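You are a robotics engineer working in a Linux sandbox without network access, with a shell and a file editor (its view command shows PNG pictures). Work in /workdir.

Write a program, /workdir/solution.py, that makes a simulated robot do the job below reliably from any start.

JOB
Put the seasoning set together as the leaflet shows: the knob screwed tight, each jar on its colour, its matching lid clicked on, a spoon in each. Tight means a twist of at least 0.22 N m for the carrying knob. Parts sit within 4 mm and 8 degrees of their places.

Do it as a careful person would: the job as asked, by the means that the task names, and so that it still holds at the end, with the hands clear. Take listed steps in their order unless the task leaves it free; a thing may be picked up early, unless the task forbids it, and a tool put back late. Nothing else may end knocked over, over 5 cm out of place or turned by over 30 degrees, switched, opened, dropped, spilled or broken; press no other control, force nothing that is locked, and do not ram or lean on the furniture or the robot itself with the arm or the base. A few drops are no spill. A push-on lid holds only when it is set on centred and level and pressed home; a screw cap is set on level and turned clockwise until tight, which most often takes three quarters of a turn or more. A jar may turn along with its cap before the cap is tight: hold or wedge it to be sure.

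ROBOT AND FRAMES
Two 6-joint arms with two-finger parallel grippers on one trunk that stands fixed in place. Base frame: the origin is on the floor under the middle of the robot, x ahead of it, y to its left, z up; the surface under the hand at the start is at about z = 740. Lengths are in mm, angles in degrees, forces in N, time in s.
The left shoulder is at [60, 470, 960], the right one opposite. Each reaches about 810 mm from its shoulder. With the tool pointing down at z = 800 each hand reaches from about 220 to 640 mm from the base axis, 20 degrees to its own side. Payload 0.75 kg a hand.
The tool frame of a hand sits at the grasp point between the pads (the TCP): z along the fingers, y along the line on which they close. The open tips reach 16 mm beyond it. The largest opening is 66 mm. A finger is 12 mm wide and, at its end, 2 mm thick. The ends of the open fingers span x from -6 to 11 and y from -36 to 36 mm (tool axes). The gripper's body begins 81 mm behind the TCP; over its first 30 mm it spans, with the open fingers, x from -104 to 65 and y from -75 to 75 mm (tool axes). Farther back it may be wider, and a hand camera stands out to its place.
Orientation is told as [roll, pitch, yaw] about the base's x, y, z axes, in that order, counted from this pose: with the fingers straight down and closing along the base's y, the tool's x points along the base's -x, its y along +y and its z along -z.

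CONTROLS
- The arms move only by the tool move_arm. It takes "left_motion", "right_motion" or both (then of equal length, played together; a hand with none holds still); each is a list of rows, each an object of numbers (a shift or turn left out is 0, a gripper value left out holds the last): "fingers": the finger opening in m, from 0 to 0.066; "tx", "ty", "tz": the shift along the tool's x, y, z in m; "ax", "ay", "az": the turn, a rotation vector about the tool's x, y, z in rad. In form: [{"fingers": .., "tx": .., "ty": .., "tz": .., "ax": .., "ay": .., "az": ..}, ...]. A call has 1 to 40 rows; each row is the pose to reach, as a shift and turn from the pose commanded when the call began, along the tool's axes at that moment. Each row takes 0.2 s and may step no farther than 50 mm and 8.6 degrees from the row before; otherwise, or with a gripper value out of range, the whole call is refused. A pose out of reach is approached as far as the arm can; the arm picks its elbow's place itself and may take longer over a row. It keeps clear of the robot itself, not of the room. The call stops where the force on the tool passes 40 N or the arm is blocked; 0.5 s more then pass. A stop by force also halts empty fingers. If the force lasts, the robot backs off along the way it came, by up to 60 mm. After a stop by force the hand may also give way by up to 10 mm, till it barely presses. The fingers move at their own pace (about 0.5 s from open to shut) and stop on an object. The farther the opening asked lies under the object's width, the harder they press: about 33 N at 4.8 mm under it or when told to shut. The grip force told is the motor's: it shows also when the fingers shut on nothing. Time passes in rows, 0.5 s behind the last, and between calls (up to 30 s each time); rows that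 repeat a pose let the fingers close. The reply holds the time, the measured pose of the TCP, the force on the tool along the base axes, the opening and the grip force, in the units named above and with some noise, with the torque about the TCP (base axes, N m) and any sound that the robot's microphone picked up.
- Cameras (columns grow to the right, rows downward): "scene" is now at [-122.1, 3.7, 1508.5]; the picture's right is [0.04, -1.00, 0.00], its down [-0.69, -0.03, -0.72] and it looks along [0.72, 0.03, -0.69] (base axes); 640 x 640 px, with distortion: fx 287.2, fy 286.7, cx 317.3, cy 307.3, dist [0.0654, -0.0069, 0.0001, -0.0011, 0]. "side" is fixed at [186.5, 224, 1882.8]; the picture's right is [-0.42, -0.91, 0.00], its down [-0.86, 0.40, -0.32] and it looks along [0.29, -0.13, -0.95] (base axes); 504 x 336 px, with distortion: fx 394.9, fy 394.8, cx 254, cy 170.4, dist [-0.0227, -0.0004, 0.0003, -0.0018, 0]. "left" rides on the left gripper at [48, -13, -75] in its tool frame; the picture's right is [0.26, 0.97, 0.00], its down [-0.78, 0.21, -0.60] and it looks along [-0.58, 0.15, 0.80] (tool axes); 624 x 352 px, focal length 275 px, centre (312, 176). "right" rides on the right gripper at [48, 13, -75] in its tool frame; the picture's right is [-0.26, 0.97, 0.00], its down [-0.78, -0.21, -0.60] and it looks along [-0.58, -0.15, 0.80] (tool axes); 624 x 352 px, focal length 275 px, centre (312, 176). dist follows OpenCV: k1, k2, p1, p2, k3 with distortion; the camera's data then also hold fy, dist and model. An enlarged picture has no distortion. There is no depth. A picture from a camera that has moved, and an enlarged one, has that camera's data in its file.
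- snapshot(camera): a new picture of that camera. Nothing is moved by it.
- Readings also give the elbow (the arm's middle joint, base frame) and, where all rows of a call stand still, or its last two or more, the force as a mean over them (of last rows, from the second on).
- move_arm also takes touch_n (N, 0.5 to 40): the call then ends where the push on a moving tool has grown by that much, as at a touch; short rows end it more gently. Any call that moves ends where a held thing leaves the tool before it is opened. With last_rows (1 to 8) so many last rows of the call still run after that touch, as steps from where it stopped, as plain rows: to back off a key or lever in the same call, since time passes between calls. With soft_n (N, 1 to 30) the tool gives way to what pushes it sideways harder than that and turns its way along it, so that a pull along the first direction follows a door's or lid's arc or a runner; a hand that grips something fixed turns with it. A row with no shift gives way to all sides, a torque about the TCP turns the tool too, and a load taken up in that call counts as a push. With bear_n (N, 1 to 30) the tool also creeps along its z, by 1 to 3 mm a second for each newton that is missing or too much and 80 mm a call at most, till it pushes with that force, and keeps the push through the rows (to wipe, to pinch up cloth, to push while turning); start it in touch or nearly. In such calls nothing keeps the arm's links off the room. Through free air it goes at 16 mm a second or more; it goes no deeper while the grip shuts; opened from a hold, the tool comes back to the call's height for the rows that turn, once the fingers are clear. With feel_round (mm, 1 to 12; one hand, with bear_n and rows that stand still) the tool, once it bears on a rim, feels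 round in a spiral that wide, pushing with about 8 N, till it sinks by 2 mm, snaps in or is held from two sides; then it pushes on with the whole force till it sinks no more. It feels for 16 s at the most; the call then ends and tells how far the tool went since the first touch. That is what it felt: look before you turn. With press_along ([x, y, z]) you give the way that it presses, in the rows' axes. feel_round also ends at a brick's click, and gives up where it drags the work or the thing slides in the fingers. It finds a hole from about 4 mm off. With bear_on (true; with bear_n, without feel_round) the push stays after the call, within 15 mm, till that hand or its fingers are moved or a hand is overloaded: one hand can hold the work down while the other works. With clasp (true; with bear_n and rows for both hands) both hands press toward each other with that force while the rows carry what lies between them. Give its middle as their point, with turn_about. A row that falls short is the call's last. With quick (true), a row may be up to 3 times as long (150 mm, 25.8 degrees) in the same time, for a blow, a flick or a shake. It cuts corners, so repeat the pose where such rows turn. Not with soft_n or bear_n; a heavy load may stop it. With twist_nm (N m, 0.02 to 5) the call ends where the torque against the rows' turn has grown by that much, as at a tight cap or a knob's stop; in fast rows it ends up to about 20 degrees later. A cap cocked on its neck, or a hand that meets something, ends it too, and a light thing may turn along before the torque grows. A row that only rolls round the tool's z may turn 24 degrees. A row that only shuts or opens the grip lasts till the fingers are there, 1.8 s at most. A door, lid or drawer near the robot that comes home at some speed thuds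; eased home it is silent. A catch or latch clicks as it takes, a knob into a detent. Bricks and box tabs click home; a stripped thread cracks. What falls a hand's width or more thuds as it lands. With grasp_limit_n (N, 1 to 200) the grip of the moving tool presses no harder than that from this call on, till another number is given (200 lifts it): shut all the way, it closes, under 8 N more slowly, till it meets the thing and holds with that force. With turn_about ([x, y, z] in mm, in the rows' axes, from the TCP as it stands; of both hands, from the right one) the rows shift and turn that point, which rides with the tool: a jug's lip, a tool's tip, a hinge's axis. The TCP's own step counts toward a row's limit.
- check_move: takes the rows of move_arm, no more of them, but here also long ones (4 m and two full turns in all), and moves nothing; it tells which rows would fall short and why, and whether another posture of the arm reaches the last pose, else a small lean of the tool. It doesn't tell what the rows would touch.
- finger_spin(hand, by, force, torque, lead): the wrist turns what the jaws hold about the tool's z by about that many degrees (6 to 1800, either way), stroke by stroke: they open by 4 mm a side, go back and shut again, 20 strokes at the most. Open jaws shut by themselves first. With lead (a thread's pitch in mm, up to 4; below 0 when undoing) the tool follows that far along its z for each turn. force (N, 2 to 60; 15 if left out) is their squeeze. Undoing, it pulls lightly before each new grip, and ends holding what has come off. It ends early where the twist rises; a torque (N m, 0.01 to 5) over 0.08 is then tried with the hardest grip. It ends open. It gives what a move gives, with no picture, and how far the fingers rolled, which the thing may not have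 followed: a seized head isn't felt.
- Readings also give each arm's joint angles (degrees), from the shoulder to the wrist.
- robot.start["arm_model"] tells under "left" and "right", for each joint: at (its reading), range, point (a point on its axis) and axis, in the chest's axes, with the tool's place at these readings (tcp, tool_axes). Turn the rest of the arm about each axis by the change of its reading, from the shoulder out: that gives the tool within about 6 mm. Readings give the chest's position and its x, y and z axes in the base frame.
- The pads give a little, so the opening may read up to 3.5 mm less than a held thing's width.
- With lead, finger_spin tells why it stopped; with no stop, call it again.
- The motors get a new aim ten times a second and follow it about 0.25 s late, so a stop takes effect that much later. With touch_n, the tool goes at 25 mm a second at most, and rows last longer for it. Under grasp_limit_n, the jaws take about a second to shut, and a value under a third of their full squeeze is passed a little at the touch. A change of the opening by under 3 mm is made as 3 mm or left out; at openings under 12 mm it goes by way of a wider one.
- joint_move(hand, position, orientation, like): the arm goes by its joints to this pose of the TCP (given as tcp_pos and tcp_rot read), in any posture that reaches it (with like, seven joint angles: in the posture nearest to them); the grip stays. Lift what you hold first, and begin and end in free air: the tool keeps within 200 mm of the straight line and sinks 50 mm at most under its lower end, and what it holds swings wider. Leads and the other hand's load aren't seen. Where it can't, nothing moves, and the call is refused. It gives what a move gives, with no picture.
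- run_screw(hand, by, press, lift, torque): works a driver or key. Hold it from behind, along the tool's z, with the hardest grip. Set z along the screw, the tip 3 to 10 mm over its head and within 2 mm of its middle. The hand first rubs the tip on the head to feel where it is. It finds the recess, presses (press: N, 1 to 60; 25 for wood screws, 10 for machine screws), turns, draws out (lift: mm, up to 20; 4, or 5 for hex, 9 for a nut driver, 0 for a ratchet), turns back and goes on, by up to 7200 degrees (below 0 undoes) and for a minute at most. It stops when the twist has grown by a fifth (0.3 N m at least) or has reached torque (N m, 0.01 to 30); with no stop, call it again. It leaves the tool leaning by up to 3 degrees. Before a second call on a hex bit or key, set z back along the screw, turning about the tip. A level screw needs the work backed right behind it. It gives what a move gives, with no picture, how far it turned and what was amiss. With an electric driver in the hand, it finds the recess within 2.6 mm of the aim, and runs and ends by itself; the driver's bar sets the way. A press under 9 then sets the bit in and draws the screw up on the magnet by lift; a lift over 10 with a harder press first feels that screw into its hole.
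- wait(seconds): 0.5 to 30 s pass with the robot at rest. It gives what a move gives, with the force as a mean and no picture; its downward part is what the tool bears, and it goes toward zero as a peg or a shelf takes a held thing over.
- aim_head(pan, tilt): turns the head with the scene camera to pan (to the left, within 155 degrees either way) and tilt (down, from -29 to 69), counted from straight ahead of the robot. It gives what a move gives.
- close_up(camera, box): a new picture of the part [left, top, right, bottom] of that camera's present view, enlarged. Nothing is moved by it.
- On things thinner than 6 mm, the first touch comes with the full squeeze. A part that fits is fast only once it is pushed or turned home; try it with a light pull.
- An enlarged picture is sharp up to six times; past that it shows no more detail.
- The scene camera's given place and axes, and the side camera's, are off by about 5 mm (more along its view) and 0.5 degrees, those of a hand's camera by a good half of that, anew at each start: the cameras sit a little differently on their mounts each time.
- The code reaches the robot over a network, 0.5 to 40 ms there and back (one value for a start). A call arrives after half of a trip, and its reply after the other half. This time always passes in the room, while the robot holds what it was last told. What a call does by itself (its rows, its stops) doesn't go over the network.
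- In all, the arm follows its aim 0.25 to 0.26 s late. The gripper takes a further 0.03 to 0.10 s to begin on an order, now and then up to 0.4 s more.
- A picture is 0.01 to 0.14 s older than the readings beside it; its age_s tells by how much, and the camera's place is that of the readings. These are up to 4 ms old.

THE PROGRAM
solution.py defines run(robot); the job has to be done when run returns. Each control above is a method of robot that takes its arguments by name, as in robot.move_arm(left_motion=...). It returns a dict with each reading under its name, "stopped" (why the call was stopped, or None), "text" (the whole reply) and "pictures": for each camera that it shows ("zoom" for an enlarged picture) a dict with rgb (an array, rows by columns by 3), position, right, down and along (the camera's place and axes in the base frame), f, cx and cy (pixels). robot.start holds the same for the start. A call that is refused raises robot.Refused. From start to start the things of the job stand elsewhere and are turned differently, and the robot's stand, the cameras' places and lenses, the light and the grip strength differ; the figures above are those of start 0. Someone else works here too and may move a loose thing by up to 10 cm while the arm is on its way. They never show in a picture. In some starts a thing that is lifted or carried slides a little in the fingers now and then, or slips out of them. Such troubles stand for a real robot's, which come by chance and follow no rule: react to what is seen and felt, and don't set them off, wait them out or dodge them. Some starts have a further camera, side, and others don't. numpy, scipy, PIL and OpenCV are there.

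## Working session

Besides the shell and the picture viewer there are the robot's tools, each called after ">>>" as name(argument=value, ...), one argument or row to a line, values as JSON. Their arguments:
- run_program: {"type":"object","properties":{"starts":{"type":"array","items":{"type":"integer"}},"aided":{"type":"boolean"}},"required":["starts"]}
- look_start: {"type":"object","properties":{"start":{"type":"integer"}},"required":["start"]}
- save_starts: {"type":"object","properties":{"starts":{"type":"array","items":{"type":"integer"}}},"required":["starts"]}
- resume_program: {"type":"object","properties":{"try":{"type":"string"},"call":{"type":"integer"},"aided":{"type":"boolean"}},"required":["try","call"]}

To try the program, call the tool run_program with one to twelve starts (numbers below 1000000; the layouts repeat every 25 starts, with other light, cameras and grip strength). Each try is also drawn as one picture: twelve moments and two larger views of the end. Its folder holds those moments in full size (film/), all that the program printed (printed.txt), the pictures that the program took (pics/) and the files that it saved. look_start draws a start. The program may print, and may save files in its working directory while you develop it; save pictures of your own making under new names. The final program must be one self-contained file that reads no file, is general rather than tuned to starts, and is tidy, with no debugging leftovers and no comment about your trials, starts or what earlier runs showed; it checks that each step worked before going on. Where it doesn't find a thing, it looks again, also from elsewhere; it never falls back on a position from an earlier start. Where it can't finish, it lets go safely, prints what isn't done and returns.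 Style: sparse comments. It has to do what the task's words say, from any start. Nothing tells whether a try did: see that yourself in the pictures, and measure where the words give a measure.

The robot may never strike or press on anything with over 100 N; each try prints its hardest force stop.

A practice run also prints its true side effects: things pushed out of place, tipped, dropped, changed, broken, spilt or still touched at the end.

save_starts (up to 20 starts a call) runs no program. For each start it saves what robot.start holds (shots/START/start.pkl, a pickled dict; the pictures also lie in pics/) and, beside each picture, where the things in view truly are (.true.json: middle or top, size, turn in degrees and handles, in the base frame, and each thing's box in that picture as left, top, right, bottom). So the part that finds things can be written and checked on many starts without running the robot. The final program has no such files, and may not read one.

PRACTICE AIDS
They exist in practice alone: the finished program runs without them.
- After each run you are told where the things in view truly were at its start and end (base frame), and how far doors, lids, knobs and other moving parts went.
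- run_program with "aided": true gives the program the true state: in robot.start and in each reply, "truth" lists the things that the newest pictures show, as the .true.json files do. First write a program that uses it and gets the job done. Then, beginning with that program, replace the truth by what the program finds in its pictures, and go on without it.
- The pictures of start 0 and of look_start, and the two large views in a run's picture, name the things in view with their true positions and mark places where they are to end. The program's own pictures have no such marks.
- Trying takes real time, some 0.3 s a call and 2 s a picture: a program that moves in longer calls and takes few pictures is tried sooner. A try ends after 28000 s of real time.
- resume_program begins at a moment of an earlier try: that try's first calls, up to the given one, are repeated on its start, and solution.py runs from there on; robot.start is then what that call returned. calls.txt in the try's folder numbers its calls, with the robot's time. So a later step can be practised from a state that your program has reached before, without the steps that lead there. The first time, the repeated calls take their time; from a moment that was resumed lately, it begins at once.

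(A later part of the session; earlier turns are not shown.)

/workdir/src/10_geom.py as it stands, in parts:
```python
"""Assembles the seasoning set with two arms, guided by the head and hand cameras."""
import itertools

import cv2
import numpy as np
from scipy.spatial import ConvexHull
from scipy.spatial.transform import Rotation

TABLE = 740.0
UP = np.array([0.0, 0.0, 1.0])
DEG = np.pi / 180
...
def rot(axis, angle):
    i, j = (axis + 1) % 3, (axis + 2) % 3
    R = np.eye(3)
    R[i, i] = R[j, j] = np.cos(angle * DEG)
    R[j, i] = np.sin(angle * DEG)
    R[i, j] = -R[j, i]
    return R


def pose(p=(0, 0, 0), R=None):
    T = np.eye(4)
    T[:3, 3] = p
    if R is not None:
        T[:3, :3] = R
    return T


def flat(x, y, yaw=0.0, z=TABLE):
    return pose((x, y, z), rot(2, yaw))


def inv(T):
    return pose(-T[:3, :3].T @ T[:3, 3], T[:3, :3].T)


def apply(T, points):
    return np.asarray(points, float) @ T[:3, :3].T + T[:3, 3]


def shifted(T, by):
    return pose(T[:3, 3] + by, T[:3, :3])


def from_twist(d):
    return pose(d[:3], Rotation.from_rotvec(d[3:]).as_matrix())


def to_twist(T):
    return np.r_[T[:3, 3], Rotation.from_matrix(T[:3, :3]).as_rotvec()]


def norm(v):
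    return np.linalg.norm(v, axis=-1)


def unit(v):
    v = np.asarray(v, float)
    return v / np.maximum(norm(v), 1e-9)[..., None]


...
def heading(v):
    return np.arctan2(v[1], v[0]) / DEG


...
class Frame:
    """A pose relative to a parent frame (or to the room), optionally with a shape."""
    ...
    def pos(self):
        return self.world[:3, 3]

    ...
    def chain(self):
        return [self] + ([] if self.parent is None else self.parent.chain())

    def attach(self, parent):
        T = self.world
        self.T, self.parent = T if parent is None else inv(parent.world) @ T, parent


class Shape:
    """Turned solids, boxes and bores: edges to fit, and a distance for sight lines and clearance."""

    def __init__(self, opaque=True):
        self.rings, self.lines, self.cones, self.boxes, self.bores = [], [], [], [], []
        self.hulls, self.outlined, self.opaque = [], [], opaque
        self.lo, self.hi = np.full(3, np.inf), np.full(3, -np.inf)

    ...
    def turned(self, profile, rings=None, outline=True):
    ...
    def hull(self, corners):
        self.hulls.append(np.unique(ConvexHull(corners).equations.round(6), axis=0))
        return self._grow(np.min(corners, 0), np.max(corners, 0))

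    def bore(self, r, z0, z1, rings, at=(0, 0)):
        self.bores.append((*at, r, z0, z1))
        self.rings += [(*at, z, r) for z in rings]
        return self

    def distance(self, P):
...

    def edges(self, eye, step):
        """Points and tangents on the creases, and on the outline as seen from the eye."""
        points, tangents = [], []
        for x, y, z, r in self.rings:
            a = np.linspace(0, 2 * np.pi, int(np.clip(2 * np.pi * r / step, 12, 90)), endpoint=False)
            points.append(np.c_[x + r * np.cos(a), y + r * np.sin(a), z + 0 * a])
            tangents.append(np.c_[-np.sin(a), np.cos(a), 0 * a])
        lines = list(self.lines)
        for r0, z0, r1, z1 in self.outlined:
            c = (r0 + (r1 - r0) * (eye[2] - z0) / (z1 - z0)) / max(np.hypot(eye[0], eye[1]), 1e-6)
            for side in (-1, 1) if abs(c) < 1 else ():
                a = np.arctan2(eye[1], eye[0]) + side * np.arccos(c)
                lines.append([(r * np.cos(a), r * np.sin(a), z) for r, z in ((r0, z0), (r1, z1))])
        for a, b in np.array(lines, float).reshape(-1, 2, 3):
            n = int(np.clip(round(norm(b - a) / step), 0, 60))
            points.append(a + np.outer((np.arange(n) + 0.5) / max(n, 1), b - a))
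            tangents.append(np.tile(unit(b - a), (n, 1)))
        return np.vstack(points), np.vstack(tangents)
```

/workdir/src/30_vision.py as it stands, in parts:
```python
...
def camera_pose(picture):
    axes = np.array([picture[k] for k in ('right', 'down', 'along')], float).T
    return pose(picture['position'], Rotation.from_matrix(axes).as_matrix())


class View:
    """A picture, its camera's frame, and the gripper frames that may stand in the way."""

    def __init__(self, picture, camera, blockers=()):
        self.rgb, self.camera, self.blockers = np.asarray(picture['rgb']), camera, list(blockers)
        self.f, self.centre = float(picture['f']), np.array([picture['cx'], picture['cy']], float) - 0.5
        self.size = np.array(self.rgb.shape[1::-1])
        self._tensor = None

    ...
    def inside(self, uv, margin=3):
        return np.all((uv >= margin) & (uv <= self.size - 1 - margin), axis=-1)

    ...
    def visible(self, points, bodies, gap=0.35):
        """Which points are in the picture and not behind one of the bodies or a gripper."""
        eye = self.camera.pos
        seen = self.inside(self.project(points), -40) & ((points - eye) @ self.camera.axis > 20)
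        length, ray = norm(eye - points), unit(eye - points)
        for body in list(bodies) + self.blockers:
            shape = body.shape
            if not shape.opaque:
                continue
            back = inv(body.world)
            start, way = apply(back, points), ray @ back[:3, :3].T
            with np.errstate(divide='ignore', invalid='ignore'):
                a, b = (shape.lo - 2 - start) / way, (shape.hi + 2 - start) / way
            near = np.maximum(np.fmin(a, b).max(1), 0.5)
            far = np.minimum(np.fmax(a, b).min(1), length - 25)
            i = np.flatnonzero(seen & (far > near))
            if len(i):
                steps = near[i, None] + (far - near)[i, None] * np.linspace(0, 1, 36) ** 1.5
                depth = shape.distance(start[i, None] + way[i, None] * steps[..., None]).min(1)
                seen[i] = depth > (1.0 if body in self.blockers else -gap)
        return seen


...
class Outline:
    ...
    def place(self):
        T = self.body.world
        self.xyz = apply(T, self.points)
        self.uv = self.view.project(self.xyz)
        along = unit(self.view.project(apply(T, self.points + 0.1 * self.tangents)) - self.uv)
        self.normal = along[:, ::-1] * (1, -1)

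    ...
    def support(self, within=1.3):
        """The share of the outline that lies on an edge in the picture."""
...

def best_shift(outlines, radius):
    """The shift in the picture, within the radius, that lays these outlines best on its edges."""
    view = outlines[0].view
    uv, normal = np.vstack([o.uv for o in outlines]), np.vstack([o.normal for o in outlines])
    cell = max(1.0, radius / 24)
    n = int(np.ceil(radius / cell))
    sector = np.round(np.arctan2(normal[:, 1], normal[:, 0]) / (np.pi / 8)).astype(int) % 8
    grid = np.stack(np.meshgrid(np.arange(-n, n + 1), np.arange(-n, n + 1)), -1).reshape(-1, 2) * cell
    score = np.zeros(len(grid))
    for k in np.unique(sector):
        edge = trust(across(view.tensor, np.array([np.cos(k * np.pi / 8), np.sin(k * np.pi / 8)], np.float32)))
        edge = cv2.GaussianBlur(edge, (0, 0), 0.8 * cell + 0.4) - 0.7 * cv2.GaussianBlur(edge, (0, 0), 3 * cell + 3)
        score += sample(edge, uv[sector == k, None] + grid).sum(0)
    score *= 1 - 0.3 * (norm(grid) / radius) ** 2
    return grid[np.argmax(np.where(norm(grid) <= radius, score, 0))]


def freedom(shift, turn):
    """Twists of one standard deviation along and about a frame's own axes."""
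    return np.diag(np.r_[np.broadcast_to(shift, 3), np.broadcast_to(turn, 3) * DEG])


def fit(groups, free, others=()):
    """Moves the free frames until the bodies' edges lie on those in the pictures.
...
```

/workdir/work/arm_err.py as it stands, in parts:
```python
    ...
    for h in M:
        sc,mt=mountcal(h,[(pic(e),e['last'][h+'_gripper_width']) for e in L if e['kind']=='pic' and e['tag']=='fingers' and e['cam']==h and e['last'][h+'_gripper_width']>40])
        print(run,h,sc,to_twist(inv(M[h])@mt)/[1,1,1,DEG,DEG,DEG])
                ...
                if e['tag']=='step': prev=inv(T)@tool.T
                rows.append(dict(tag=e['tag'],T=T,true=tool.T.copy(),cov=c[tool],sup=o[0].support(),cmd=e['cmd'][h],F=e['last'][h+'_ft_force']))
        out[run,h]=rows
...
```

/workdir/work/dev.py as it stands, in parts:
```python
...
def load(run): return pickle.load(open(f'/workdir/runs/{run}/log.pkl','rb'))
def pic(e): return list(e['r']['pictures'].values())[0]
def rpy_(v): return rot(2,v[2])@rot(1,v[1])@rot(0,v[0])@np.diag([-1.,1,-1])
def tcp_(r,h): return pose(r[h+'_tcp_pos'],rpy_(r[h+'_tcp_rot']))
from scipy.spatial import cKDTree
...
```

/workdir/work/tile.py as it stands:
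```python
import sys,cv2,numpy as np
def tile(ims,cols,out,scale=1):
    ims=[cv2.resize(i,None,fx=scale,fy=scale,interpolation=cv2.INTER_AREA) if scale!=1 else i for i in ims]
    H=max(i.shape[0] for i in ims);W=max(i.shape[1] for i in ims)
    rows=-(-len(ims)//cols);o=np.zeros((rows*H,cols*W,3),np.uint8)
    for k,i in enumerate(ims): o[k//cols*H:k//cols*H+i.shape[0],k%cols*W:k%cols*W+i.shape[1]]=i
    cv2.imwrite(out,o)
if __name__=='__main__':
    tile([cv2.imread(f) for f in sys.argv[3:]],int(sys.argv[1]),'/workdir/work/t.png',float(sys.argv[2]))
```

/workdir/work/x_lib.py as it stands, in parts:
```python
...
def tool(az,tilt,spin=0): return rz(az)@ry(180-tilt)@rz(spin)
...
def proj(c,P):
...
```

View /workdir/work/t.png

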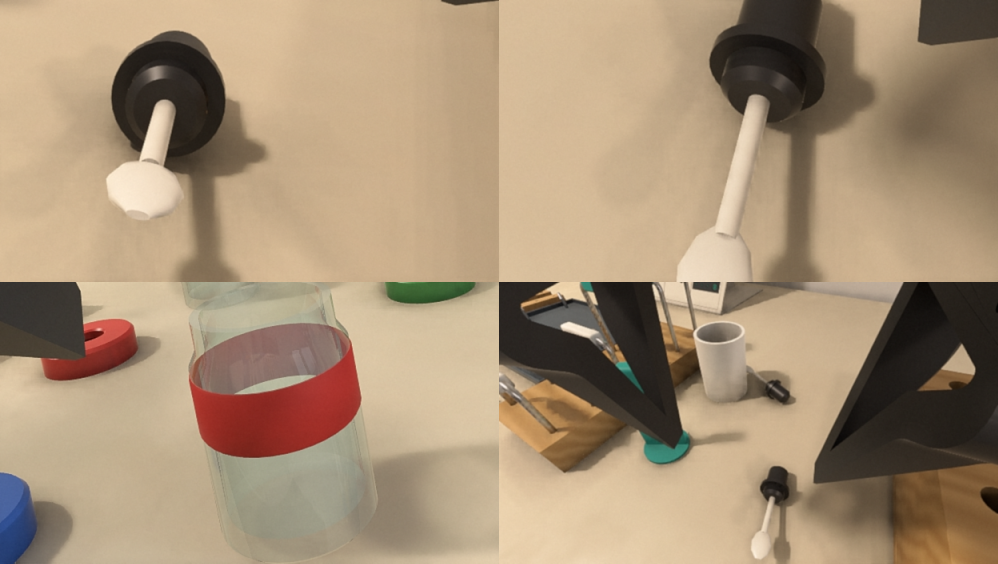

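```bash
cd /workdir && python3 - <<'E'
import re
s=open('src/10_geom.py').read()
s=s.replace('''import itertools

import cv2''','''import functools
import itertools

import cv2''')
s=s.replace('''    R = np.eye(3)
    R[i, i] = R[j, j] = np.cos(angle * DEG)
    R[j, i] = np.sin(angle * DEG)
    R[i, j] = -R[j, i]
    return R


def pose(p=(0, 0, 0), R=None):
    T = np.eye(4)
    T[:3, 3] = p
    if R is not None:
        T[:3, :3] = R
    return T
''','''    R = np.zeros(np.shape(angle) + (3, 3))
    R[..., axis, axis] = 1
    R[..., i, i] = R[..., j, j] = np.cos(angle * DEG)
    R[..., j, i] = np.sin(angle * DEG)
    R[..., i, j] = -R[..., j, i]
    return R


def pose(p=(0, 0, 0), R=np.eye(3)):
    T = np.zeros(np.broadcast_shapes(np.shape(p)[:-1], R.shape[:-2]) + (4, 4))
    T[..., :3, :3], T[..., :3, 3], T[..., 3, 3] = R, p, 1
    return T
''')
s=s.replace('''    return np.asarray(points, float) @ T[:3, :3].T + T[:3, 3]


def shifted(T, by):
    return pose(T[:3, 3] + by, T[:3, :3])
''','''    points = np.asarray(points, float)
    return points @ T[..., :3, :3].swapaxes(-1, -2) + (T[..., None, :3, 3] if points.ndim > 1 else T[..., :3, 3])


def shifted(T, by):
    return pose(T[..., :3, 3] + by, T[..., :3, :3])


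def backed(T, by):
    return T @ pose((0, 0, -by))
''')
s=s.replace('''    return np.arctan2(v[1], v[0]) / DEG
''','''    return np.arctan2(v[..., 1], v[..., 0]) / DEG
''')
s=s.replace('''    def __init__(self, opaque=True):
        self.rings, self.lines, self.cones, self.boxes, self.bores = [], [], [], [], []
        self.hulls, self.outlined, self.opaque = [], [], opaque
''','''    def __init__(self, opaque=None):
        self.rings, self.lines, self.cones, self.boxes, self.bores = [], [], [], [], []
        self.hulls, self.outlined, self.opaque = [], [], opaque or self
''')
s=s.replace('''    def edges(self, eye, step):''','''    @functools.cache
    def cloud(self, step=2.0):
        """Points on the surface, about that far apart."""
        axes = [np.linspace(a, b, int((b - a) / 2) + 2) for a, b in zip(self.lo, self.hi)]
        grid = np.stack(np.meshgrid(*axes), -1).reshape(-1, 3)
        points = grid[np.abs(self.distance(grid) + 0.6) < 1.1]
        points = points[np.argsort(-norm(points - self.middle))]
        return points[np.unique(((points - self.middle) // step), axis=0, return_index=True)[1]]

    def edges(self, eye, step):''')
open('src/10_geom.py','w').write(s)
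s=open('src/30_vision.py').read()
s=s.replace('''            shape = body.shape
            if not shape.opaque:
                continue
            back = inv(body.world)
''','''            shape, back = body.shape.opaque, inv(body.world)
''')
open('src/30_vision.py','w').write(s)
E
cat > src/20_shapes.py <<'E'
# ---------------------------------------------------------------- the gripper and the parts

def finger_shape(side):
    sections = ((16, -2, 8, 1.5), (-46, -25, 27, 22), (-57, -30, 30, 26), (-81, -20, 20, 26))
    shape = Shape().hull([(x, side * y, z) for z, x0, x1, t in sections for x in (x0, x1) for y in (0, t)])
    a, b, c = (-1.87, 0, 16), (8.03, 0, 16), (8.03, side * 1.52, 16)
    shape.lines += [(a, b), (b, c), (a, (-14.03, side * 3.22, -20)), (c, (15.47, side * 16.7, -20))]
    return shape


def plate(thickness, hole_radius, hole_floor):
    shape = Shape().box((-83, -83, 0), (83, 83, thickness))
    for seat in SEATS:
        shape.bore(hole_radius, hole_floor or -5, 40, (thickness, hole_floor), seat)
    return shape


def spacer(length):
    shape = Shape().turned([(9, 0), (9, length)]).bore(4.6, -5, length + 5, (length - 1.3,))
    shape.rings += [(0, 0, length, 6.0)]
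    return shape


FINGERS = {side: finger_shape(side) for side in (-1, 1)}
PALM = (Shape().box((-25, -75, -106), (22, 75, -81)).box((-30, -40, -200), (30, 40, -106))
        .box((-120, -24, -140), (-30, 24, -97)).box((20, -25, -104), (67, 25, -76)))
SEATS = [(43, 43), (-43, 43), (-43, -43), (43, -43)]
POST_TOP = 148.0
BAND = [(25.9, 33.7), (25.9, 52.7)]
SHAPES = {
    'stand': plate(14.5, 26.85, 9.7).turned([(4, 14.5), (4, 135.6), (3.9, 146.5), (3, POST_TOP)],
                                            rings=[(4, 14.5), (3, POST_TOP)]),
    'short spacer': spacer(22),
    'guard': plate(6, 27.5, 0).turned([(11, 6), (11, 28)]).bore(4.65, -5, 40, (28,)),
    'long spacer': spacer(70),
    'knob': Shape().turned([(9.4, 0), (9.4, 12.4), (17, 16.85), (17, 27.85), (13.2, 32)]),
    'jar': Shape(Shape().turned(BAND).bore(25, 0, 70, ())).turned(BAND)
    .turned([(25.5, 0), (25.5, 58), (22.7, 62), (22.7, 70)], rings=[(25.5, 0), (22.7, 70)], outline=False),
    'lid': Shape().turned([(26, 0), (26, 12.25), (24.25, 14)]).bore(9.3, -5, 20, (13.4,)),
    'spoon': Shape().turned([(2, 18), (2, 47), (6.5, 47), (8.7, 50), (8.7, 55), (12.5, 55), (12.5, 58), (9, 58), (9, 78)])
    .turned([(2, 0), (6, 5), (6, 13), (2, 18)], rings=[], outline=False),
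}
# Where each part is gripped: height on its axis, how far the fingertips reach past that, its width.
GRIPS = {'stand': (105, 14, 8), 'short spacer': (15, 8, 18), 'guard': (20, 9, 22), 'long spacer': (60, 10, 18),
         'knob': (22, 11, 34), 'jar': (54, 8, 51.5), 'lid': (8, 5, 52), 'spoon': (69, 8, 18), 'stem': (33, 5, 4)}


class Thing(Frame):
    def __init__(self, kind, T, colour=None):
        super().__init__(T, None, SHAPES[kind])
        self.kind, self.colour = kind, colour
        self.name = f'{colour} {kind}' if colour else kind

    @property
    def middle(self):
        return apply(self.world, self.shape.middle)

    @property
    def upright(self):
        return self.axis[2] > 0.95


E
cat > src/40_arm.py <<'E'
# ---------------------------------------------------------------- the arms

UPPER_ARM, FOREARM, HAND, ELBOW_BEND = 305.9, 300.0, 199.7, 11.31
LOWEST, HIGHEST = np.array([[-100, -98, 28, -125, 15, -168], [100, 64, 165, 125, 121, 168]], float)
SAG = np.array([0, 0.118, 0.086, 0.6, 0.38, 0])          # degrees per N m
FRICTION = np.array([0.08, 0.73, 0.36, 0.1, 0.12, 0.18])  # degrees by which a joint trails its aim
TOOL_DOWN = np.diag([-1.0, 1.0, -1.0])
WIDE = 66.0


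class Mishap(Exception):
    """A step that did not work and may be tried again."""


def eased(count):
    """Fractions of a way that start and end gently, about `count` at full pace."""
    steps = np.ones(int(np.ceil(max(count - 1, 0))) + 2)
    steps[[0, -1]] = 0.6, 0.4
    return np.cumsum(steps) / steps.sum()


class Arm:
    """One arm. Its joints q are the true ones: the readings plus calibrated offsets."""

    def __init__(self, robot, side):
        self.robot, self.side, self.sign = robot, side, 1 if side == 'left' else -1
        self.shoulder = np.array([60, 470 * self.sign, 960.0])
        self.offset, self.bias, self.way, self.load = np.zeros(6), np.zeros(6), np.zeros(6), 0.0
        self.tool, self.held, self.parked = Frame(pose()), None, False
        self.fingers = {s: Frame(pose(), self.tool, FINGERS[s]) for s in FINGERS}
        self.read(robot.start)
        self.mount = inv(self.tool.T) @ camera_pose(robot.start['pictures'][side])
        self.camera = Frame(self.mount.copy(), self.tool)
        self.resume()

    def links(self, q):
        """The tool's pose, the joints' axes, the wrist and the elbow."""
        A = rot(2, q[..., 0])
        B = A @ rot(1, q[..., 1] + q[..., 2])
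        C = B @ rot(2, q[..., 3])
        R = C @ rot(1, q[..., 4]) @ rot(2, q[..., 5])
        elbow = self.shoulder + (A @ rot(1, q[..., 1] + ELBOW_BEND))[..., 2] * UPPER_ARM
        wrist = elbow + B[..., 2] * FOREARM
        axes = A[..., 2], A[..., 1], A[..., 1], B[..., 2], C[..., 1], R[..., 2]
        return pose(wrist + R[..., 2] * HAND, R), axes, wrist, elbow

    def fk(self, q):
        return self.links(q)[0]

    def ik(self, T, stretch=605.5):
        R = T[..., :3, :3]
        w = T[..., :3, 3] - R[..., 2] * HAND - self.shoulder
        d = np.clip(norm(w), np.abs(w[..., 2]) + 20, stretch)
        bend = np.arccos(np.clip((d * d - UPPER_ARM ** 2 - FOREARM ** 2) / (2 * UPPER_ARM * FOREARM), -1, 1))
        lean = np.arccos(w[..., 2] / d) - np.arctan2(FOREARM * np.sin(bend), UPPER_ARM + FOREARM * np.cos(bend))
        M = (rot(2, heading(w)) @ rot(1, (lean + bend) / DEG)).swapaxes(-1, -2) @ R
        return np.stack([heading(w), lean / DEG - ELBOW_BEND, bend / DEG + ELBOW_BEND, heading(M[..., 2]),
                         np.arccos(np.clip(M[..., 2, 2], -1, 1)) / DEG,
                         np.arctan2(M[..., 2, 1], -M[..., 2, 0]) / DEG], -1)

    def reaches(self, T):
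        q = self.ik(T)
        return np.all((q > LOWEST) & (q < HIGHEST), -1)

    def droop(self, q):
        T, axes, wrist, elbow = self.links(q)
        masses = [(0.9, elbow), (0.9, wrist), (0.8, apply(T, (-8, 0, -100))), (self.load, T[:3, 3])]
        pivots = self.shoulder, self.shoulder, elbow, wrist, wrist, wrist
        return SAG * [sum(m * np.cross(p - pivot, -UP) @ axis for m, p in masses[2 * (j > 2):]) * 9.81e-3
                      for j, (pivot, axis) in enumerate(zip(pivots, axes))]

    def read(self, reply):
        roll, pitch, yaw = reply[self.side + '_tcp_rot']
        self.locate(pose(reply[self.side + '_tcp_pos'], rot(2, yaw) @ rot(1, pitch) @ rot(0, roll) @ TOOL_DOWN))
        self.width = reply[self.side + '_gripper_width']
        for s, finger in self.fingers.items():
            finger.T = pose((0, s * self.width / 2, 0))
        return reply

    def locate(self, reading):
        self.q = self.ik(reading, 605.9) + self.offset
        self.tool.T = self.fk(self.q)

    def aim_for(self, q):
        return self.fk(q - self.offset - self.droop(q) + FRICTION * self.way + self.bias)

    def resume(self):
        """Takes up from where the arm stands, after a call that left its command unknown."""
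        self.goal, self.synced = self.q, False
        self.aim = self.aim_for(self.q)

    def sync(self):
        """Makes the robot's commanded pose known again by an absolute move."""
        self.bias = np.zeros(6)
        aim = self.aim_for(self.goal)
        turn = Rotation.from_matrix(aim[:3, :3] @ TOOL_DOWN).as_euler('xyz', degrees=True)
        like = np.insert(self.goal * [-self.sign, 1, 1, -self.sign, 1, -self.sign], 2, 0)
        try:
            self.read(self.robot.joint_move(hand=self.side, position=aim[:3, 3].tolist(), orientation=turn.tolist(),
                                            like=like.tolist()))
            self.aim, self.synced = aim, True
        except self.robot.Refused:
            pass

    def send(self, aims, width=None, **options):
        rows = []
        for aim in aims:
            twist = to_twist(inv(self.aim) @ aim) * [1e-3, 1e-3, 1e-3, 1, 1, 1]
            rows.append(dict(zip(('tx', 'ty', 'tz', 'ax', 'ay', 'az'), twist.tolist())))
            if width is not None:
                rows[-1]['fingers'] = float(np.clip(width, 0, WIDE)) / 1000
        reply = self.read(self.robot.move_arm(**{self.side + '_motion': rows}, **options))
        self.aim, self.parked = aims[-1], False
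        if reply['stopped']:
            self.resume()
        return reply

    def follow(self, path, width=None):
        """Runs through joint positions, aiming so as to make up for sag and friction."""
        aims = [self.aim]
        for q in path:
            self.way = np.where(np.abs(q - self.goal) > 0.015, np.sign(q - self.goal), self.way)
            self.goal, last = q, aims[-1]
            step = to_twist(inv(last) @ self.aim_for(q))
            parts = int(max(norm(step[:3]) / 48, norm(step[3:]) / DEG / 8.3)) + 1
            aims += [last @ from_twist(step * (k + 1) / parts) for k in range(parts)]
        aims = aims[1:]
        while aims:
            count = next((k for k, aim in enumerate(aims[:40]) if norm(to_twist(inv(self.aim) @ aim)[3:]) > 2.7), 40)
            stopped = self.send(aims[:count], width)['stopped']
            if stopped:
                raise Mishap(f'the {self.side} arm was stopped: {stopped}')
            aims = aims[count:]

    def straight(self, start, end, pace=30.0):
        step = to_twist(inv(start) @ end)
        count = max(norm(step[:3]) / pace, norm(step[3:]) / DEG / (pace / 5))
        return [self.ik(start @ from_twist(step * s), 601) for s in eased(count)]

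    def swing(self, start, end):
        a, b = self.ik(start, 601), self.ik(end, 601)
        poses = self.fk(np.linspace(a, b, 13))
        steps = np.array([to_twist(inv(p) @ r) for p, r in zip(poses, poses[1:])])
        count = 12 * max(norm(steps[:, :3]).max() / 42, norm(steps[:, 3:]).max() / DEG / 7.5)
        return [a + (b - a) * s for s in eased(count)]

    def move(self, T, pace=30.0, width=None):
        self.follow(self.straight(self.fk(self.goal), T, pace), width)

    def settle(self, within=0.7, point=(0, 0, 10), tries=5):
        """Works off what is left between the goal and the readings."""
        for _ in range(tries):
            miss = apply(self.tool.T, point) - apply(self.fk(self.goal), point)
            error = self.goal - self.q
            if norm(miss * (1, 1, 0.5)) < within and np.abs(error).max() < 0.6:
                return
            active = np.abs(error) > (0.025, 0.06, 0.05, 0.12, 0.12, 0.25)
            onward = np.sign(error) == self.way
            self.bias += active * np.clip(np.where(onward, error, 0.7 * error - 0.15 * FRICTION * np.sign(error)), -2, 2)
            self.way = np.where(active, np.sign(error), self.way)
            self.follow([self.goal])

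    def grip(self, width):
        self.send([self.aim], width)
        for _ in range(3):
            before = self.width
            if abs(before - width) < 2.5:
                break
            self.send([self.aim])
            if abs(self.width - before) < 0.4:
                break

    def view(self, points=None, zoom=2.5):
        """A picture from the hand camera, enlarged round the points if any are given."""
        if points is None:
            picture = self.robot.snapshot(camera=self.side)['pictures'][self.side]
        else:
            P = apply(inv(self.camera.world), points)
            box = crop(P[:, :2] / np.maximum(P[:, 2:], 20) * 275 + (312, 176), (624, 352), zoom)
            picture = self.robot.close_up(camera=self.side, box=box)['pictures']['zoom']
        self.locate(camera_pose(picture) @ inv(self.mount))
        return View(picture, self.camera, self.fingers.values())

    def outline(self, T, width, held=True):
        """Points on the gripper, the forearm and what is held, for these tool poses."""
        parts = [PALM.cloud(10.0)] + [FINGERS[s].cloud(6.0) + (0, s * width / 2, 0) for s in FINGERS]
        if held and self.held:
            parts.append(apply(self.held.T, self.held.shape.cloud(7.0)))
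        _, _, wrist, elbow = self.links(self.ik(T))
        line = wrist[..., None, :] + (elbow - wrist)[..., None, :] * np.linspace(0, 1, 16)[:, None]
        forearm = [line + (x, y, -40) for x, y in ((25, 25), (-25, 25), (25, -25), (-25, -25), (0, 0))]
        return np.concatenate([apply(T, np.vstack(parts))] + forearm, -2)


E
python3 - <<'E'
s=open('/workdir/src/30_vision.py').read()
s=s.replace('''class View:''','''def crop(uv, size, zoom):
    """The box, shaped like the picture and inside it, that holds these pixels."""
    size = np.array(size)
    lo, hi = np.clip(uv.min(0), 0, size), np.clip(uv.max(0), 0, size)
    span = np.round(size * np.clip(((hi - lo) / size).max(), 1 / zoom, 1))
    corner = np.clip((lo + hi - span) // 2, 0, size - span)
    return [int(v) for v in np.r_[corner, corner + span]]


class View:''',1)
open('/workdir/src/30_vision.py','w').write(s)
E
python3 - <<'E'
exec(open('/workdir/work/dev.py').read())
t=time.time()
for k,s in SHAPES.items(): print(k,len(s.cloud()),len(s.cloud(7.0)))
print(len(PALM.cloud(10.0)),len(FINGERS[1].cloud(6.0)),time.time()-t)
E
```

```text
stand 17352 1444
short spacer 592 48
guard 10784 500
long spacer 1744 132
knob 1556 128
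jar 5104 364
lid 2252 172
spoon 1180 92
794 415 0.4666597843170166
```

```bash
cd /workdir && python3 - <<'E'
s=open('src/10_geom.py').read()
s=s.replace('''def norm(v):''','''def adjoint(T):
    """Carries twists from the frame T into the frame that T is given in."""
    R = T[:3, :3]
    return np.block([[R, np.cross(T[:3, 3], R, axisb=0).T], [0 * R, R]])


def norm(v):''',1)
s=s.replace("from scipy.spatial import ConvexHull\n","from scipy.optimize import least_squares\nfrom scipy.spatial import ConvexHull, cKDTree\n")
open('src/10_geom.py','w').write(s)
s=open('src/40_arm.py').read()
s=s.replace('''        self.read(robot.start)
''','''        self.body = [Frame(pose(), self.tool, PALM), *self.fingers.values()]
        self.read(robot.start)
''')
s=s.replace("return View(picture, self.camera, self.fingers.values())","return View(picture, self.camera, [*self.fingers.values(), *self.other.body])")
s=s.replace('''    def grip(self, width):''','''    def rest(self):
        """Stops pressing: aims at where the tool is."""
        self.goal, self.way = self.q, np.zeros(6)
        self.follow([self.goal])

    def grip(self, width):''')
open('src/40_arm.py','w').write(s)
E
cat > src/50_room.py <<'E'
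# ---------------------------------------------------------------- room to move in

CELL, CORNER, CELLS = 2.0, np.array([60.0, -800.0]), (440, 800)
MARGINS = np.array([0, 2, 4, 8, 12, 18, 26])


def cells(points):
    index = ((points[..., :2] - CORNER) / CELL + 0.5).astype(int)
    return np.clip(index[..., 0], 0, CELLS[0] - 1), np.clip(index[..., 1], 0, CELLS[1] - 1)


def grown(image, radius):
    size = 2 * int(round(radius)) + 1
    return cv2.dilate(image, cv2.getStructuringElement(cv2.MORPH_ELLIPSE, (size, size)))


def stamped(points):
    heights = np.zeros(CELLS, np.float32)
    np.maximum.at(heights, cells(points), (points[:, 2] - TABLE).astype(np.float32))
    return heights


class Relief:
    """Heights above the table, grown by each of the margins. All below them counts as solid."""

    def __init__(self, heights):
        self.heights, layers = heights, []
        for margin, step in zip(MARGINS, np.diff(MARGINS, prepend=0)):
            heights = grown(heights, step / CELL)
            layers.append(np.where(heights > 0, heights + 0.8 * margin, 1.0) + TABLE)
        self.layers = np.stack(layers, -1).astype(np.float32)

    def clearance(self, points):
        """The largest margin that each set of points keeps; below zero for a collision."""
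        kept = (points[..., 2:] > self.layers[cells(points)]).all(-2).sum(-1)
        return np.r_[-5, MARGINS][kept]


E
cat > src/70_hands.py <<'E'
# ---------------------------------------------------------------- looking, picking and placing

TURNS = np.arange(0, 360, 7.5)
TILTS = np.array([0, 10, 20, 28, 36, 44, 50, -10, -20, -30.0])
ON_TABLE = freedom((10, 10, 1), (0.3, 0.3, 5))


def grasps(grip, tilts):
    """Tool poses in a part's frame, by tilt from its axis and by turn about it."""
    height, depth, _ = GRIPS[grip]
    R = rot(2, TURNS) @ rot(1, 180 - np.asarray(tilts, float)[:, None])
    return pose(UP * height - R @ (3, 0, 16 - depth), R)


def opening(grip, spare):
    return min(GRIPS[grip][2] + spare, WIDE)


def crowding(clearance):
    return np.interp(clearance, (-5, 0, 2, 4, 8, 12, 18, 26), (np.inf, 40, 12, 5, 2, 0.8, 0.3, 0))


def strain(q):
    """How awkward a posture is."""
    return (q[..., 5] / 130) ** 2 + (q[..., 3] / 70) ** 2 + (np.maximum(48 - q[..., 2], 0) / 16) ** 2


def turning(thing, basis):
    """The same freedom, without the turn that cannot be seen on a round part."""
    return basis if thing.kind in ('stand', 'guard') else basis * np.array([1, 1, 1, 1, 1, 0])[:, None]


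class Hands:
    """What the two arms do with single things."""

    def __init__(self, robot):
        self.robot = robot
        self.arms = self.left, self.right = Arm(robot, 'left'), Arm(robot, 'right')
        self.left.other, self.right.other = self.right, self.left
        self.things, self.clutter = [], np.zeros(CELLS, np.float32)

    def loose(self, thing):
        return not any(arm.tool in thing.chain() for arm in self.arms)

    def relief(self, without=(), arm=None):
        clouds = [apply(t.world, t.shape.cloud()) for t in self.things if self.loose(t) and t not in without]
        heights = np.maximum(self.clutter, stamped(np.vstack(clouds + [np.zeros((1, 3))])))
        if arm is not None and not arm.parked:
            heights = np.maximum(heights, grown(stamped(arm.outline(arm.tool.T, arm.width)), 8))
        return Relief(heights)

    def travel(self, arm, T, width=None):
        """Goes to a pose over everything in the way, no higher than needed."""
        relief, start = self.relief(arm=arm.other), arm.fk(arm.goal)
        for level in np.arange(min(start[2, 3], T[2, 3]), 1100, 15).tolist() + [1100]:
            a, b = (shifted(P, UP * max(level - P[2, 3], 0)) for P in (start, T))
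            between = arm.fk(np.linspace(arm.ik(a, 601), arm.ik(b, 601), 2 * len(arm.swing(a, b))))
            if relief.clearance(arm.outline(between, max(arm.width, width or 0))).min() >= 18:
                break
        rise, fall = (arm.straight(p, r) if abs(p[2, 3] - r[2, 3]) > 1 else [] for p, r in ((start, a), (b, T)))
        if not arm.synced:
            arm.follow(rise)
            arm.sync()
            rise = []
        arm.follow(rise + arm.swing(a, b) + fall, width)

    def park(self, *arms):
        for arm in arms:
            if not arm.parked:
                self.travel(arm, pose((300, 560 * arm.sign, 1040), TOOL_DOWN), None if arm.held else WIDE)
                arm.parked = True

    def rate(self, arm, poses, width, relief, via=()):
        """The cost of each pose: infinite if it, or one on the way to it, is out of reach or blocked."""
        cost = np.full(poses.shape[:-2], np.inf)
        able = np.all([arm.reaches(T) for T in (poses, *via)], 0)
        if able.any():
            cost[able] = crowding(relief.clearance(arm.outline(poses[able], width, False))) + strain(arm.ik(poses[able]))
        return cost

    def viewpoints(self, arm, point, distance, tilts, spins=(0,)):
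        """Poses from which the hand camera sees the point clear of the fingers, and their costs."""
        spot = apply(arm.camera.T, distance * unit((0, -0.33, 1)))
        grid = np.array(list(itertools.product(TURNS[::2], tilts, spins)), float)
        R = rot(2, grid[:, 0]) @ rot(1, 180 - grid[:, 1]) @ rot(2, grid[:, 2])
        poses = pose(point - R @ spot, R)
        poses = poses[arm.reaches(poses)]
        poses = poses[self.relief(arm=arm.other).clearance(arm.outline(poses, WIDE)) >= 18]
        return poses, strain(arm.ik(poses))

    def corners(self, things, margin=12):
        boxes = [apply(t.world, list(itertools.product(*zip(t.shape.lo - margin, t.shape.hi + margin)))) for t in things]
        return np.vstack(boxes)

    def calibrate_camera(self, arm):
        """Finds where the camera sits on the hand from the look of the open fingers."""
        picture = self.robot.close_up(camera=arm.side, box=[170, 50, 454, 210])['pictures']['zoom']
        results = []
        for depth in (0, -3.5, 3.5, -7, 7):
            arm.camera.T = arm.mount @ pose((0, 0, depth))
            outlines, _ = fit([(View(picture, arm.camera), list(arm.fingers.values()), 6)],
                              {arm.camera: freedom((2.5, 2.5, 3.5), 0.2)})
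            results.append((support(outlines), arm.camera.T))
        score, arm.camera.T = max(results, key=lambda r: r[0])
        return score

    def calibrate_arms(self, stand):
        """Finds the joints' offsets, and the stand's place, from views of the stand."""
        sightings, guess = [], stand.T.copy()
        prior = np.r_[np.tile((1, 1, 1, 3, 3, 3), 2), 10, 10, 3]

        def misfit(x):
            rows = [x / prior]
            for arm, reading, seen, whiten in sightings:
                tool = arm.fk(reading + (x[:6] if arm is self.left else x[6:12]))
                rows.append(whiten @ to_twist(inv(guess @ flat(*x[12:], 0) @ seen) @ tool))
            return np.concatenate(rows)

        x = np.zeros(15)
        for arm in self.arms:
            self.park(arm.other)
            poses, cost = self.viewpoints(arm, stand.pos + 25 * UP, 270, (0, 15, 30, 45), (-70, 0, 70))
            poses, cost = poses[cost < 3], cost[cost < 3]
            q, chosen = arm.ik(poses) * (2, 1.5, 1.5, 1, 1, 0.7), [np.argmin(cost)]
            while len(chosen) < 6:
                chosen.append(np.argmax(norm(q[:, None] - q[chosen]).min(1)))
            for k, i in enumerate(chosen[:1] + sorted(chosen[1:], key=lambda i: q[i, 5])):
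                self.travel(arm, poses[i], WIDE)
                view = arm.view()
                for radius in (50 if k < 2 else 20, 0):
                    outlines, spread = fit([(view, [stand], radius)], {arm.tool: freedom(8, 3)}, self.things)
                self.note('calibrate', view, outlines)
                if support(outlines) > 0.55:
                    noise = 2 * spread[arm.tool] + freedom(0.5, 0.15) ** 2
                    sightings.append((arm, arm.q - arm.offset, inv(stand.T) @ arm.tool.T,
                                      np.linalg.inv(np.linalg.cholesky(noise))))
                    x = least_squares(misfit, x, loss='soft_l1', f_scale=2).x
                    stand.T = guess @ flat(*x[12:], 0)
                for each, offset in zip(self.arms, (x[:6], x[6:12])):
                    each.adjust(offset)
        print('offsets', x.round(2), 'misfit', np.sqrt((misfit(x)[15:].reshape(-1, 6) ** 2).mean(1)).round(1))

    def note(self, *a):
        pass

    def sight(self, arm, thing, radius=22):
        """Measures a thing on the table from where the hand is."""
        view = arm.view()
        outlines, _ = fit([(view, [thing], radius)], {thing: turning(thing, ON_TABLE)}, self.things)
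        self.note('sight ' + thing.name, view, outlines)
        if support(outlines) < 0.45:
            raise Mishap(f'the {thing.name} is not where it was')

    def play(self, arm, amount):
        """How the held thing may have moved between the fingers."""
        thing = arm.held
        basis = freedom((amount, 0.25, amount), (0.3, amount, 0.3 + amount / 4))
        return turning(thing, adjoint(inv(thing.T) @ pose((3, 0, 10))) @ basis)

    def check_hold(self, arm):
        thing, before = arm.held, arm.held.T.copy()
        if abs(arm.width - arm.expected) > 4:
            raise Mishap(f'the {thing.name} is not in the hand')
        view = arm.view()
        outlines, _ = fit([(view, [thing], 7)], {thing: self.play(arm, 4)}, self.things)
        slid = to_twist(inv(before) @ thing.T)
        self.note('hold ' + thing.name, view, outlines, slid)
        if norm(slid[:3]) < 3 and norm(slid[3:]) < 3 * DEG:
            thing.T = before
            fit([(view, [thing], 0)], {thing: self.play(arm, 0.8)}, self.things)

    def pick(self, arm, thing, G, grip=None):
        """Looks at the thing, grips it with the tool at G in its frame, and lifts it."""
        grip = grip or thing.kind
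        self.park(arm.other)
        relief, T = self.relief(), thing.world @ G
        looks = [shifted(backed(T, back), UP * rise) for rise in (0, 25, 50, 80) for back in (70, 100, 130)]
        self.travel(arm, next((L for L in looks if relief.clearance(arm.outline(L, WIDE)) >= 18), looks[-1]), WIDE)
        self.sight(arm, thing)
        T = thing.world @ G
        arm.move(backed(T, 30), width=opening(grip, 24))
        arm.settle(2.5)
        arm.move(T, 12)
        arm.settle(1.2)
        miss = (inv(arm.tool.T) @ T)[:3, 3]
        arm.grip(0)
        arm.expected = GRIPS[grip][2] - 1.5
        print('gripped', thing.name, arm.width, 'miss', miss.round(1))
        if abs(arm.width - arm.expected) > 3:
            raise Mishap(f'the fingers missed the {thing.name}')
        thing.T, thing.parent, arm.held = shifted(inv(G), miss * (1, 0, 1)), arm.tool, thing
        arm.load = WEIGHTS.get(thing.kind, 0)
        arm.move(shifted(T, 25 * UP), 15)
        self.check_hold(arm)

    def release(self, arm, parent=None, spare=14):
        thing, arm.load = arm.held, 0
        arm.rest()
        thing.attach(parent)
        arm.held = None
        arm.grip(arm.width + spare)

    def set_down(self, arm, target):
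        thing = arm.held
        T = target @ inv(thing.T)
        self.travel(arm, shifted(T, 20 * UP))
        arm.settle(2.5)
        arm.move(shifted(T, -2 * UP), 8)
        self.release(arm)
        x, y, _ = thing.pos
        thing.T = flat(x, y, heading(thing.T[:3, 0]))
        arm.move(shifted(arm.fk(arm.goal), 25 * UP), 15)

    def plan(self, thing, target, arms, tilts=TILTS, entry=0, turns=None, drops=(0,)):
        """The best arm and grasp to bring a thing to its target; None if there is none."""
        relief, G, best = self.relief([thing]), grasps(thing.kind, tilts), None
        for arm in arms:
            start, end = thing.world @ G, target @ G
            take = self.rate(arm, start, opening(thing.kind, 24), relief, [backed(start, 70), shifted(start, 30 * UP)])
            hover = shifted(end, (entry + 25) * UP)
            put = np.array([self.rate(arm, shifted(end, drop * UP), opening(thing.kind, 14), relief, [hover]) + drop / 12
                            for drop in drops])
            cost = take[:, :, None] + put.min(0)[:, None] + (np.asarray(tilts)[:, None, None] / 30) ** 2
            turn = TURNS - TURNS[:, None]
            if turns is not None:
                cost[:, ~np.isin(turn % 360, turns)] = np.inf
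            t, i, j = np.unravel_index(np.argmin(cost), cost.shape)
            if cost[t, i, j] < (best.cost if best else np.inf):
                best = Plan(cost[t, i, j], arm, G[t, i], turn[i, j], drops[np.argmin(put[:, t, j])])
        return best


E
python3 - <<'E'
s=open('/workdir/src/70_hands.py').read()
s=s.replace('''ON_TABLE = freedom((10, 10, 1), (0.3, 0.3, 5))
''','''ON_TABLE = freedom((10, 10, 1), (0.3, 0.3, 5))
Plan = collections.namedtuple('Plan', 'cost arm grasp turn drop')
''')
open('/workdir/src/70_hands.py','w').write(s)
s=open('/workdir/src/10_geom.py').read()
s=s.replace("import functools\n","import collections\nimport functools\n")
open('/workdir/src/10_geom.py','w').write(s)
s=open('/workdir/src/20_shapes.py').read()
s=s.replace('''

class Thing(''','''WEIGHTS = {'stand': 0.3, 'guard': 0.07, 'jar': 0.06}


class Thing(''')
open('/workdir/src/20_shapes.py','w').write(s)
s=open('/workdir/src/30_vision.py').read()
s=s.replace('''def best_shift(''','''def support(outlines):
    counts = [o.view.inside(o.uv).sum() for o in outlines]
    return np.average([o.support() for o in outlines], weights=counts) if sum(counts) else 0.0


def best_shift(''',1)
open('/workdir/src/30_vision.py','w').write(s)
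s=open('/workdir/src/40_arm.py').read()
s=s.replace('''    def aim_for(self, q):''','''    def adjust(self, offset):
        change, self.offset = offset - self.offset, offset
        self.q, self.goal = self.q + change, self.goal + change
        self.tool.T = self.fk(self.q)

    def aim_for(self, q):''')
open('/workdir/src/40_arm.py','w').write(s)
E
cat > work/harness.py <<'E'
# ---- development harness
import os, pickle, time, traceback, json
np.set_printoptions(precision=2, suppress=True, linewidth=200)
class Counted:
    def __init__(s, robot, n=0): s._r=robot; s.n=n; s.last=robot.start; s.truth=robot.start.get('truth'); s.secs=0
    def __getattr__(s, k):
        v=getattr(s._r,k)
        if k in('start','Refused') or not callable(v): return v
        def f(**a):
            s.n+=1; t=time.time()
            try: r=v(**a)
            finally: s.secs+=time.time()-t
            if 'left_tcp_pos' in r: s.last=r
            if r.get('truth') is not None: s.truth=r['truth']
            if r.get('stopped'): print(f'[{s.n}] STOP',r['stopped'])
            for line in r.get('text','').split('\n'):
                if any(w in line.lower() for w in('sound','click','thud','crack','heard')): print(f'[{s.n}] SOUND',line)
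            return r
        return f
MOVES=[]
_send=Arm.send
def send_(self,aims,width=None,**o):
    r=_send(self,aims,width,**o)
    MOVES.append(dict(n=self.robot.n,side=self.side,goal=self.goal.copy(),q=self.q.copy(),way=self.way.copy(),bias=self.bias.copy(),rows=len(aims),F=r[self.side+'_ft_force'],M=r[self.side+'_ft_torque'],w=self.width,held=self.held and self.held.kind,t=r['t'],miss=self.tool.T[:3,3]-self.fk(self.goal)[:3,3]))
    return r
Arm.send=send_
def note_(self,tag,view,outlines,*extra):
    n=self.robot.n
    im=np.ascontiguousarray(view.rgb[...,::-1])
    sup=[]
    for o in outlines:
        if o.view is not view: continue
        o.place(); sup.append(round(o.support(),2))
        for p in o.uv[::2]:
            q=p*16
            if np.abs(q).max()<1e6: cv2.circle(im,(int(q[0]),int(q[1])),12,(0,255,0),-1,cv2.LINE_AA,4)
    cv2.putText(im,f'{n} {tag}',(5,im.shape[0]-8),0,.7,(0,0,255),2)
    note_.k=getattr(note_,'k',0)+1
    cv2.imwrite(f'n{n:04d}_{note_.k%10}.jpg',im)
    print(f'[{n}]',tag,sup,*[np.round(e/[1,1,1,DEG,DEG,DEG],1) if np.shape(e)==(6,) else e for e in extra])
Hands.note=note_
ARMKEYS='offset bias way load parked goal synced aim mount expected'.split()
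def checkpoint(job,tag):
    frames=[job.left.tool,job.right.tool]+job.things
    st=dict(n=job.robot.n,arms=[{**{k:getattr(a,k,None) for k in ARMKEYS},'cam':a.camera.T,'held':a.held and job.things.index(a.held)} for a in job.arms],
        things=[({k:v for k,v in t.__dict__.items() if k not in('parent','shape')},None if t.parent is None else frames.index(t.parent)) for t in job.things],
        extra={k:v for k,v in job.__dict__.items() if isinstance(v,(np.ndarray,int,float,str))})
    pickle.dump(st,open(f'cp_{tag}.pkl','wb')); print(f'== checkpoint {tag} call {job.robot.n} t={job.robot.last["t"]} real={time.time()-T0:.0f} incalls={job.robot.secs:.0f}')
def restore(cls,robot,path):
    st=pickle.load(open(path,'rb'))
    robot.start['pictures']={h:dict(position=[0,0,0],right=[1,0,0],down=[0,1,0],along=[0,0,1]) for h in('left','right')}
    job=cls(Counted(robot,st['n']))
    job.things[:]=[Thing(d['kind'],d['T'],d['colour']) for d,_ in st['things']]
    frames=[job.left.tool,job.right.tool]+job.things
    for t,(d,p) in zip(job.things,st['things']): t.__dict__.update(d); t.parent=None if p is None else frames[p]
    for a,d in zip(job.arms,st['arms']):
        for k in ARMKEYS: setattr(a,k,d[k])
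        a.camera.T=d['cam']; a.held=None if d['held'] is None else job.things[d['held']]; a.read(robot.start)
    job.__dict__.update(st['extra'])
    return job
NAMES={'seasoning stand base':'stand','short spacer':'short spacer','jar guard':'guard','long spacer':'long spacer','carrying knob':'knob'}
def from_truth(truth):
    out=[]
    for t in truth:
        n=t['name'];c=t['centre']
        if n in NAMES: out.append(Thing(NAMES[n],flat(c[0],c[1],t['yaw'])))
        elif n.endswith('spoon jar'): out.append(Thing('jar',flat(c[0],c[1]),n.split()[0]))
        elif n.endswith('jar lid'): out.append(Thing('lid',flat(c[0],c[1]),n.split()[0]))
    return out
def get(job,name): return next(t for t in job.things if t.name==name)
T0=time.time()
def run(robot):
    try: experiment(robot)
    except Exception: traceback.print_exc(); print(traceback.format_exc())
    finally: pickle.dump(MOVES,open('moves.pkl','wb'))
E
cat > work/build.py <<'E'
import sys,glob
s=''.join(open(f).read() for f in sorted(glob.glob('/workdir/src/*.py')))
if len(sys.argv)>1: s+='\n'+open('/workdir/work/harness.py').read()+'\n'+open(sys.argv[1]).read()
open('/workdir/solution.py','w').write(s.rstrip()+'\n');compile(s,'solution.py','exec')
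E
cat > work/e1.py <<'E'
def free_spot(job,thing,keep):
    rel=job.relief([thing]);d=cv2.distanceTransform((rel.heights==0).astype(np.uint8),cv2.DIST_L2,5)*CELL
    best=None
    for x in range(290,600,10):
        for y in range(-520,-150,10):
            r=np.hypot(x-60,y+470)
            if r>540 or r<260: continue
            c=min(d[cells(np.array([x,y,0.]))],np.hypot(x-keep[0],y-keep[1])-120,75)-.02*np.hypot(x-thing.pos[0],y-thing.pos[1])
            if best is None or c>best[0]: best=(c,x,y)
    return flat(*best[1:])
def experiment(robot):
    job=Hands(Counted(robot));r=job.robot
    job.park(*job.arms)
    r.snapshot(camera='scene')
    job.things+=from_truth(r.truth)+[Thing('lid',flat(400,-254),'blue')]
    print([(t.name,t.pos[:2]) for t in job.things])
    for a in job.arms: print('camera',job.calibrate_camera(a),to_twist(inv(a.mount)@a.camera.T)/[1,1,1,DEG,DEG,DEG])
    stand=get(job,'stand');job.calibrate_arms(stand);print(stand.T)
    checkpoint(job,'cal')
    for n in('long spacer','short spacer','yellow jar','knob'):
        t=get(job,n);tg=free_spot(job,t,(400,-70));p=job.plan(t,tg,[job.right]);print(n,tg[:2,3],p.cost,p.turn,p.grasp[:3,2])
        job.pick(p.arm,t,p.grasp);job.set_down(p.arm,tg@flat(0,0,p.turn,0));print('put',t.pos)
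    checkpoint(job,'clear')
E
python3 work/build.py work/e1.py; python3 - <<'E'
exec(open('/workdir/work/dev.py').read())
import x_lib as xl
st=pickle.load(open('/workdir/shots/0/start.pkl','rb'));c=st['pictures']['scene']
# where the blue lid is
from scipy.optimize import fsolve
print(fsolve(lambda p: xl.proj(c,[p[0],p[1],750])-[414,374],[400,-250]))
E
```

```text
[ 390.17 -269.55]
```

```bash
cd /workdir && sed -i 's/flat(400,-254)/flat(390,-270)/' work/e1.py && python3 work/build.py work/e1.py
```

```text
(no output)
```

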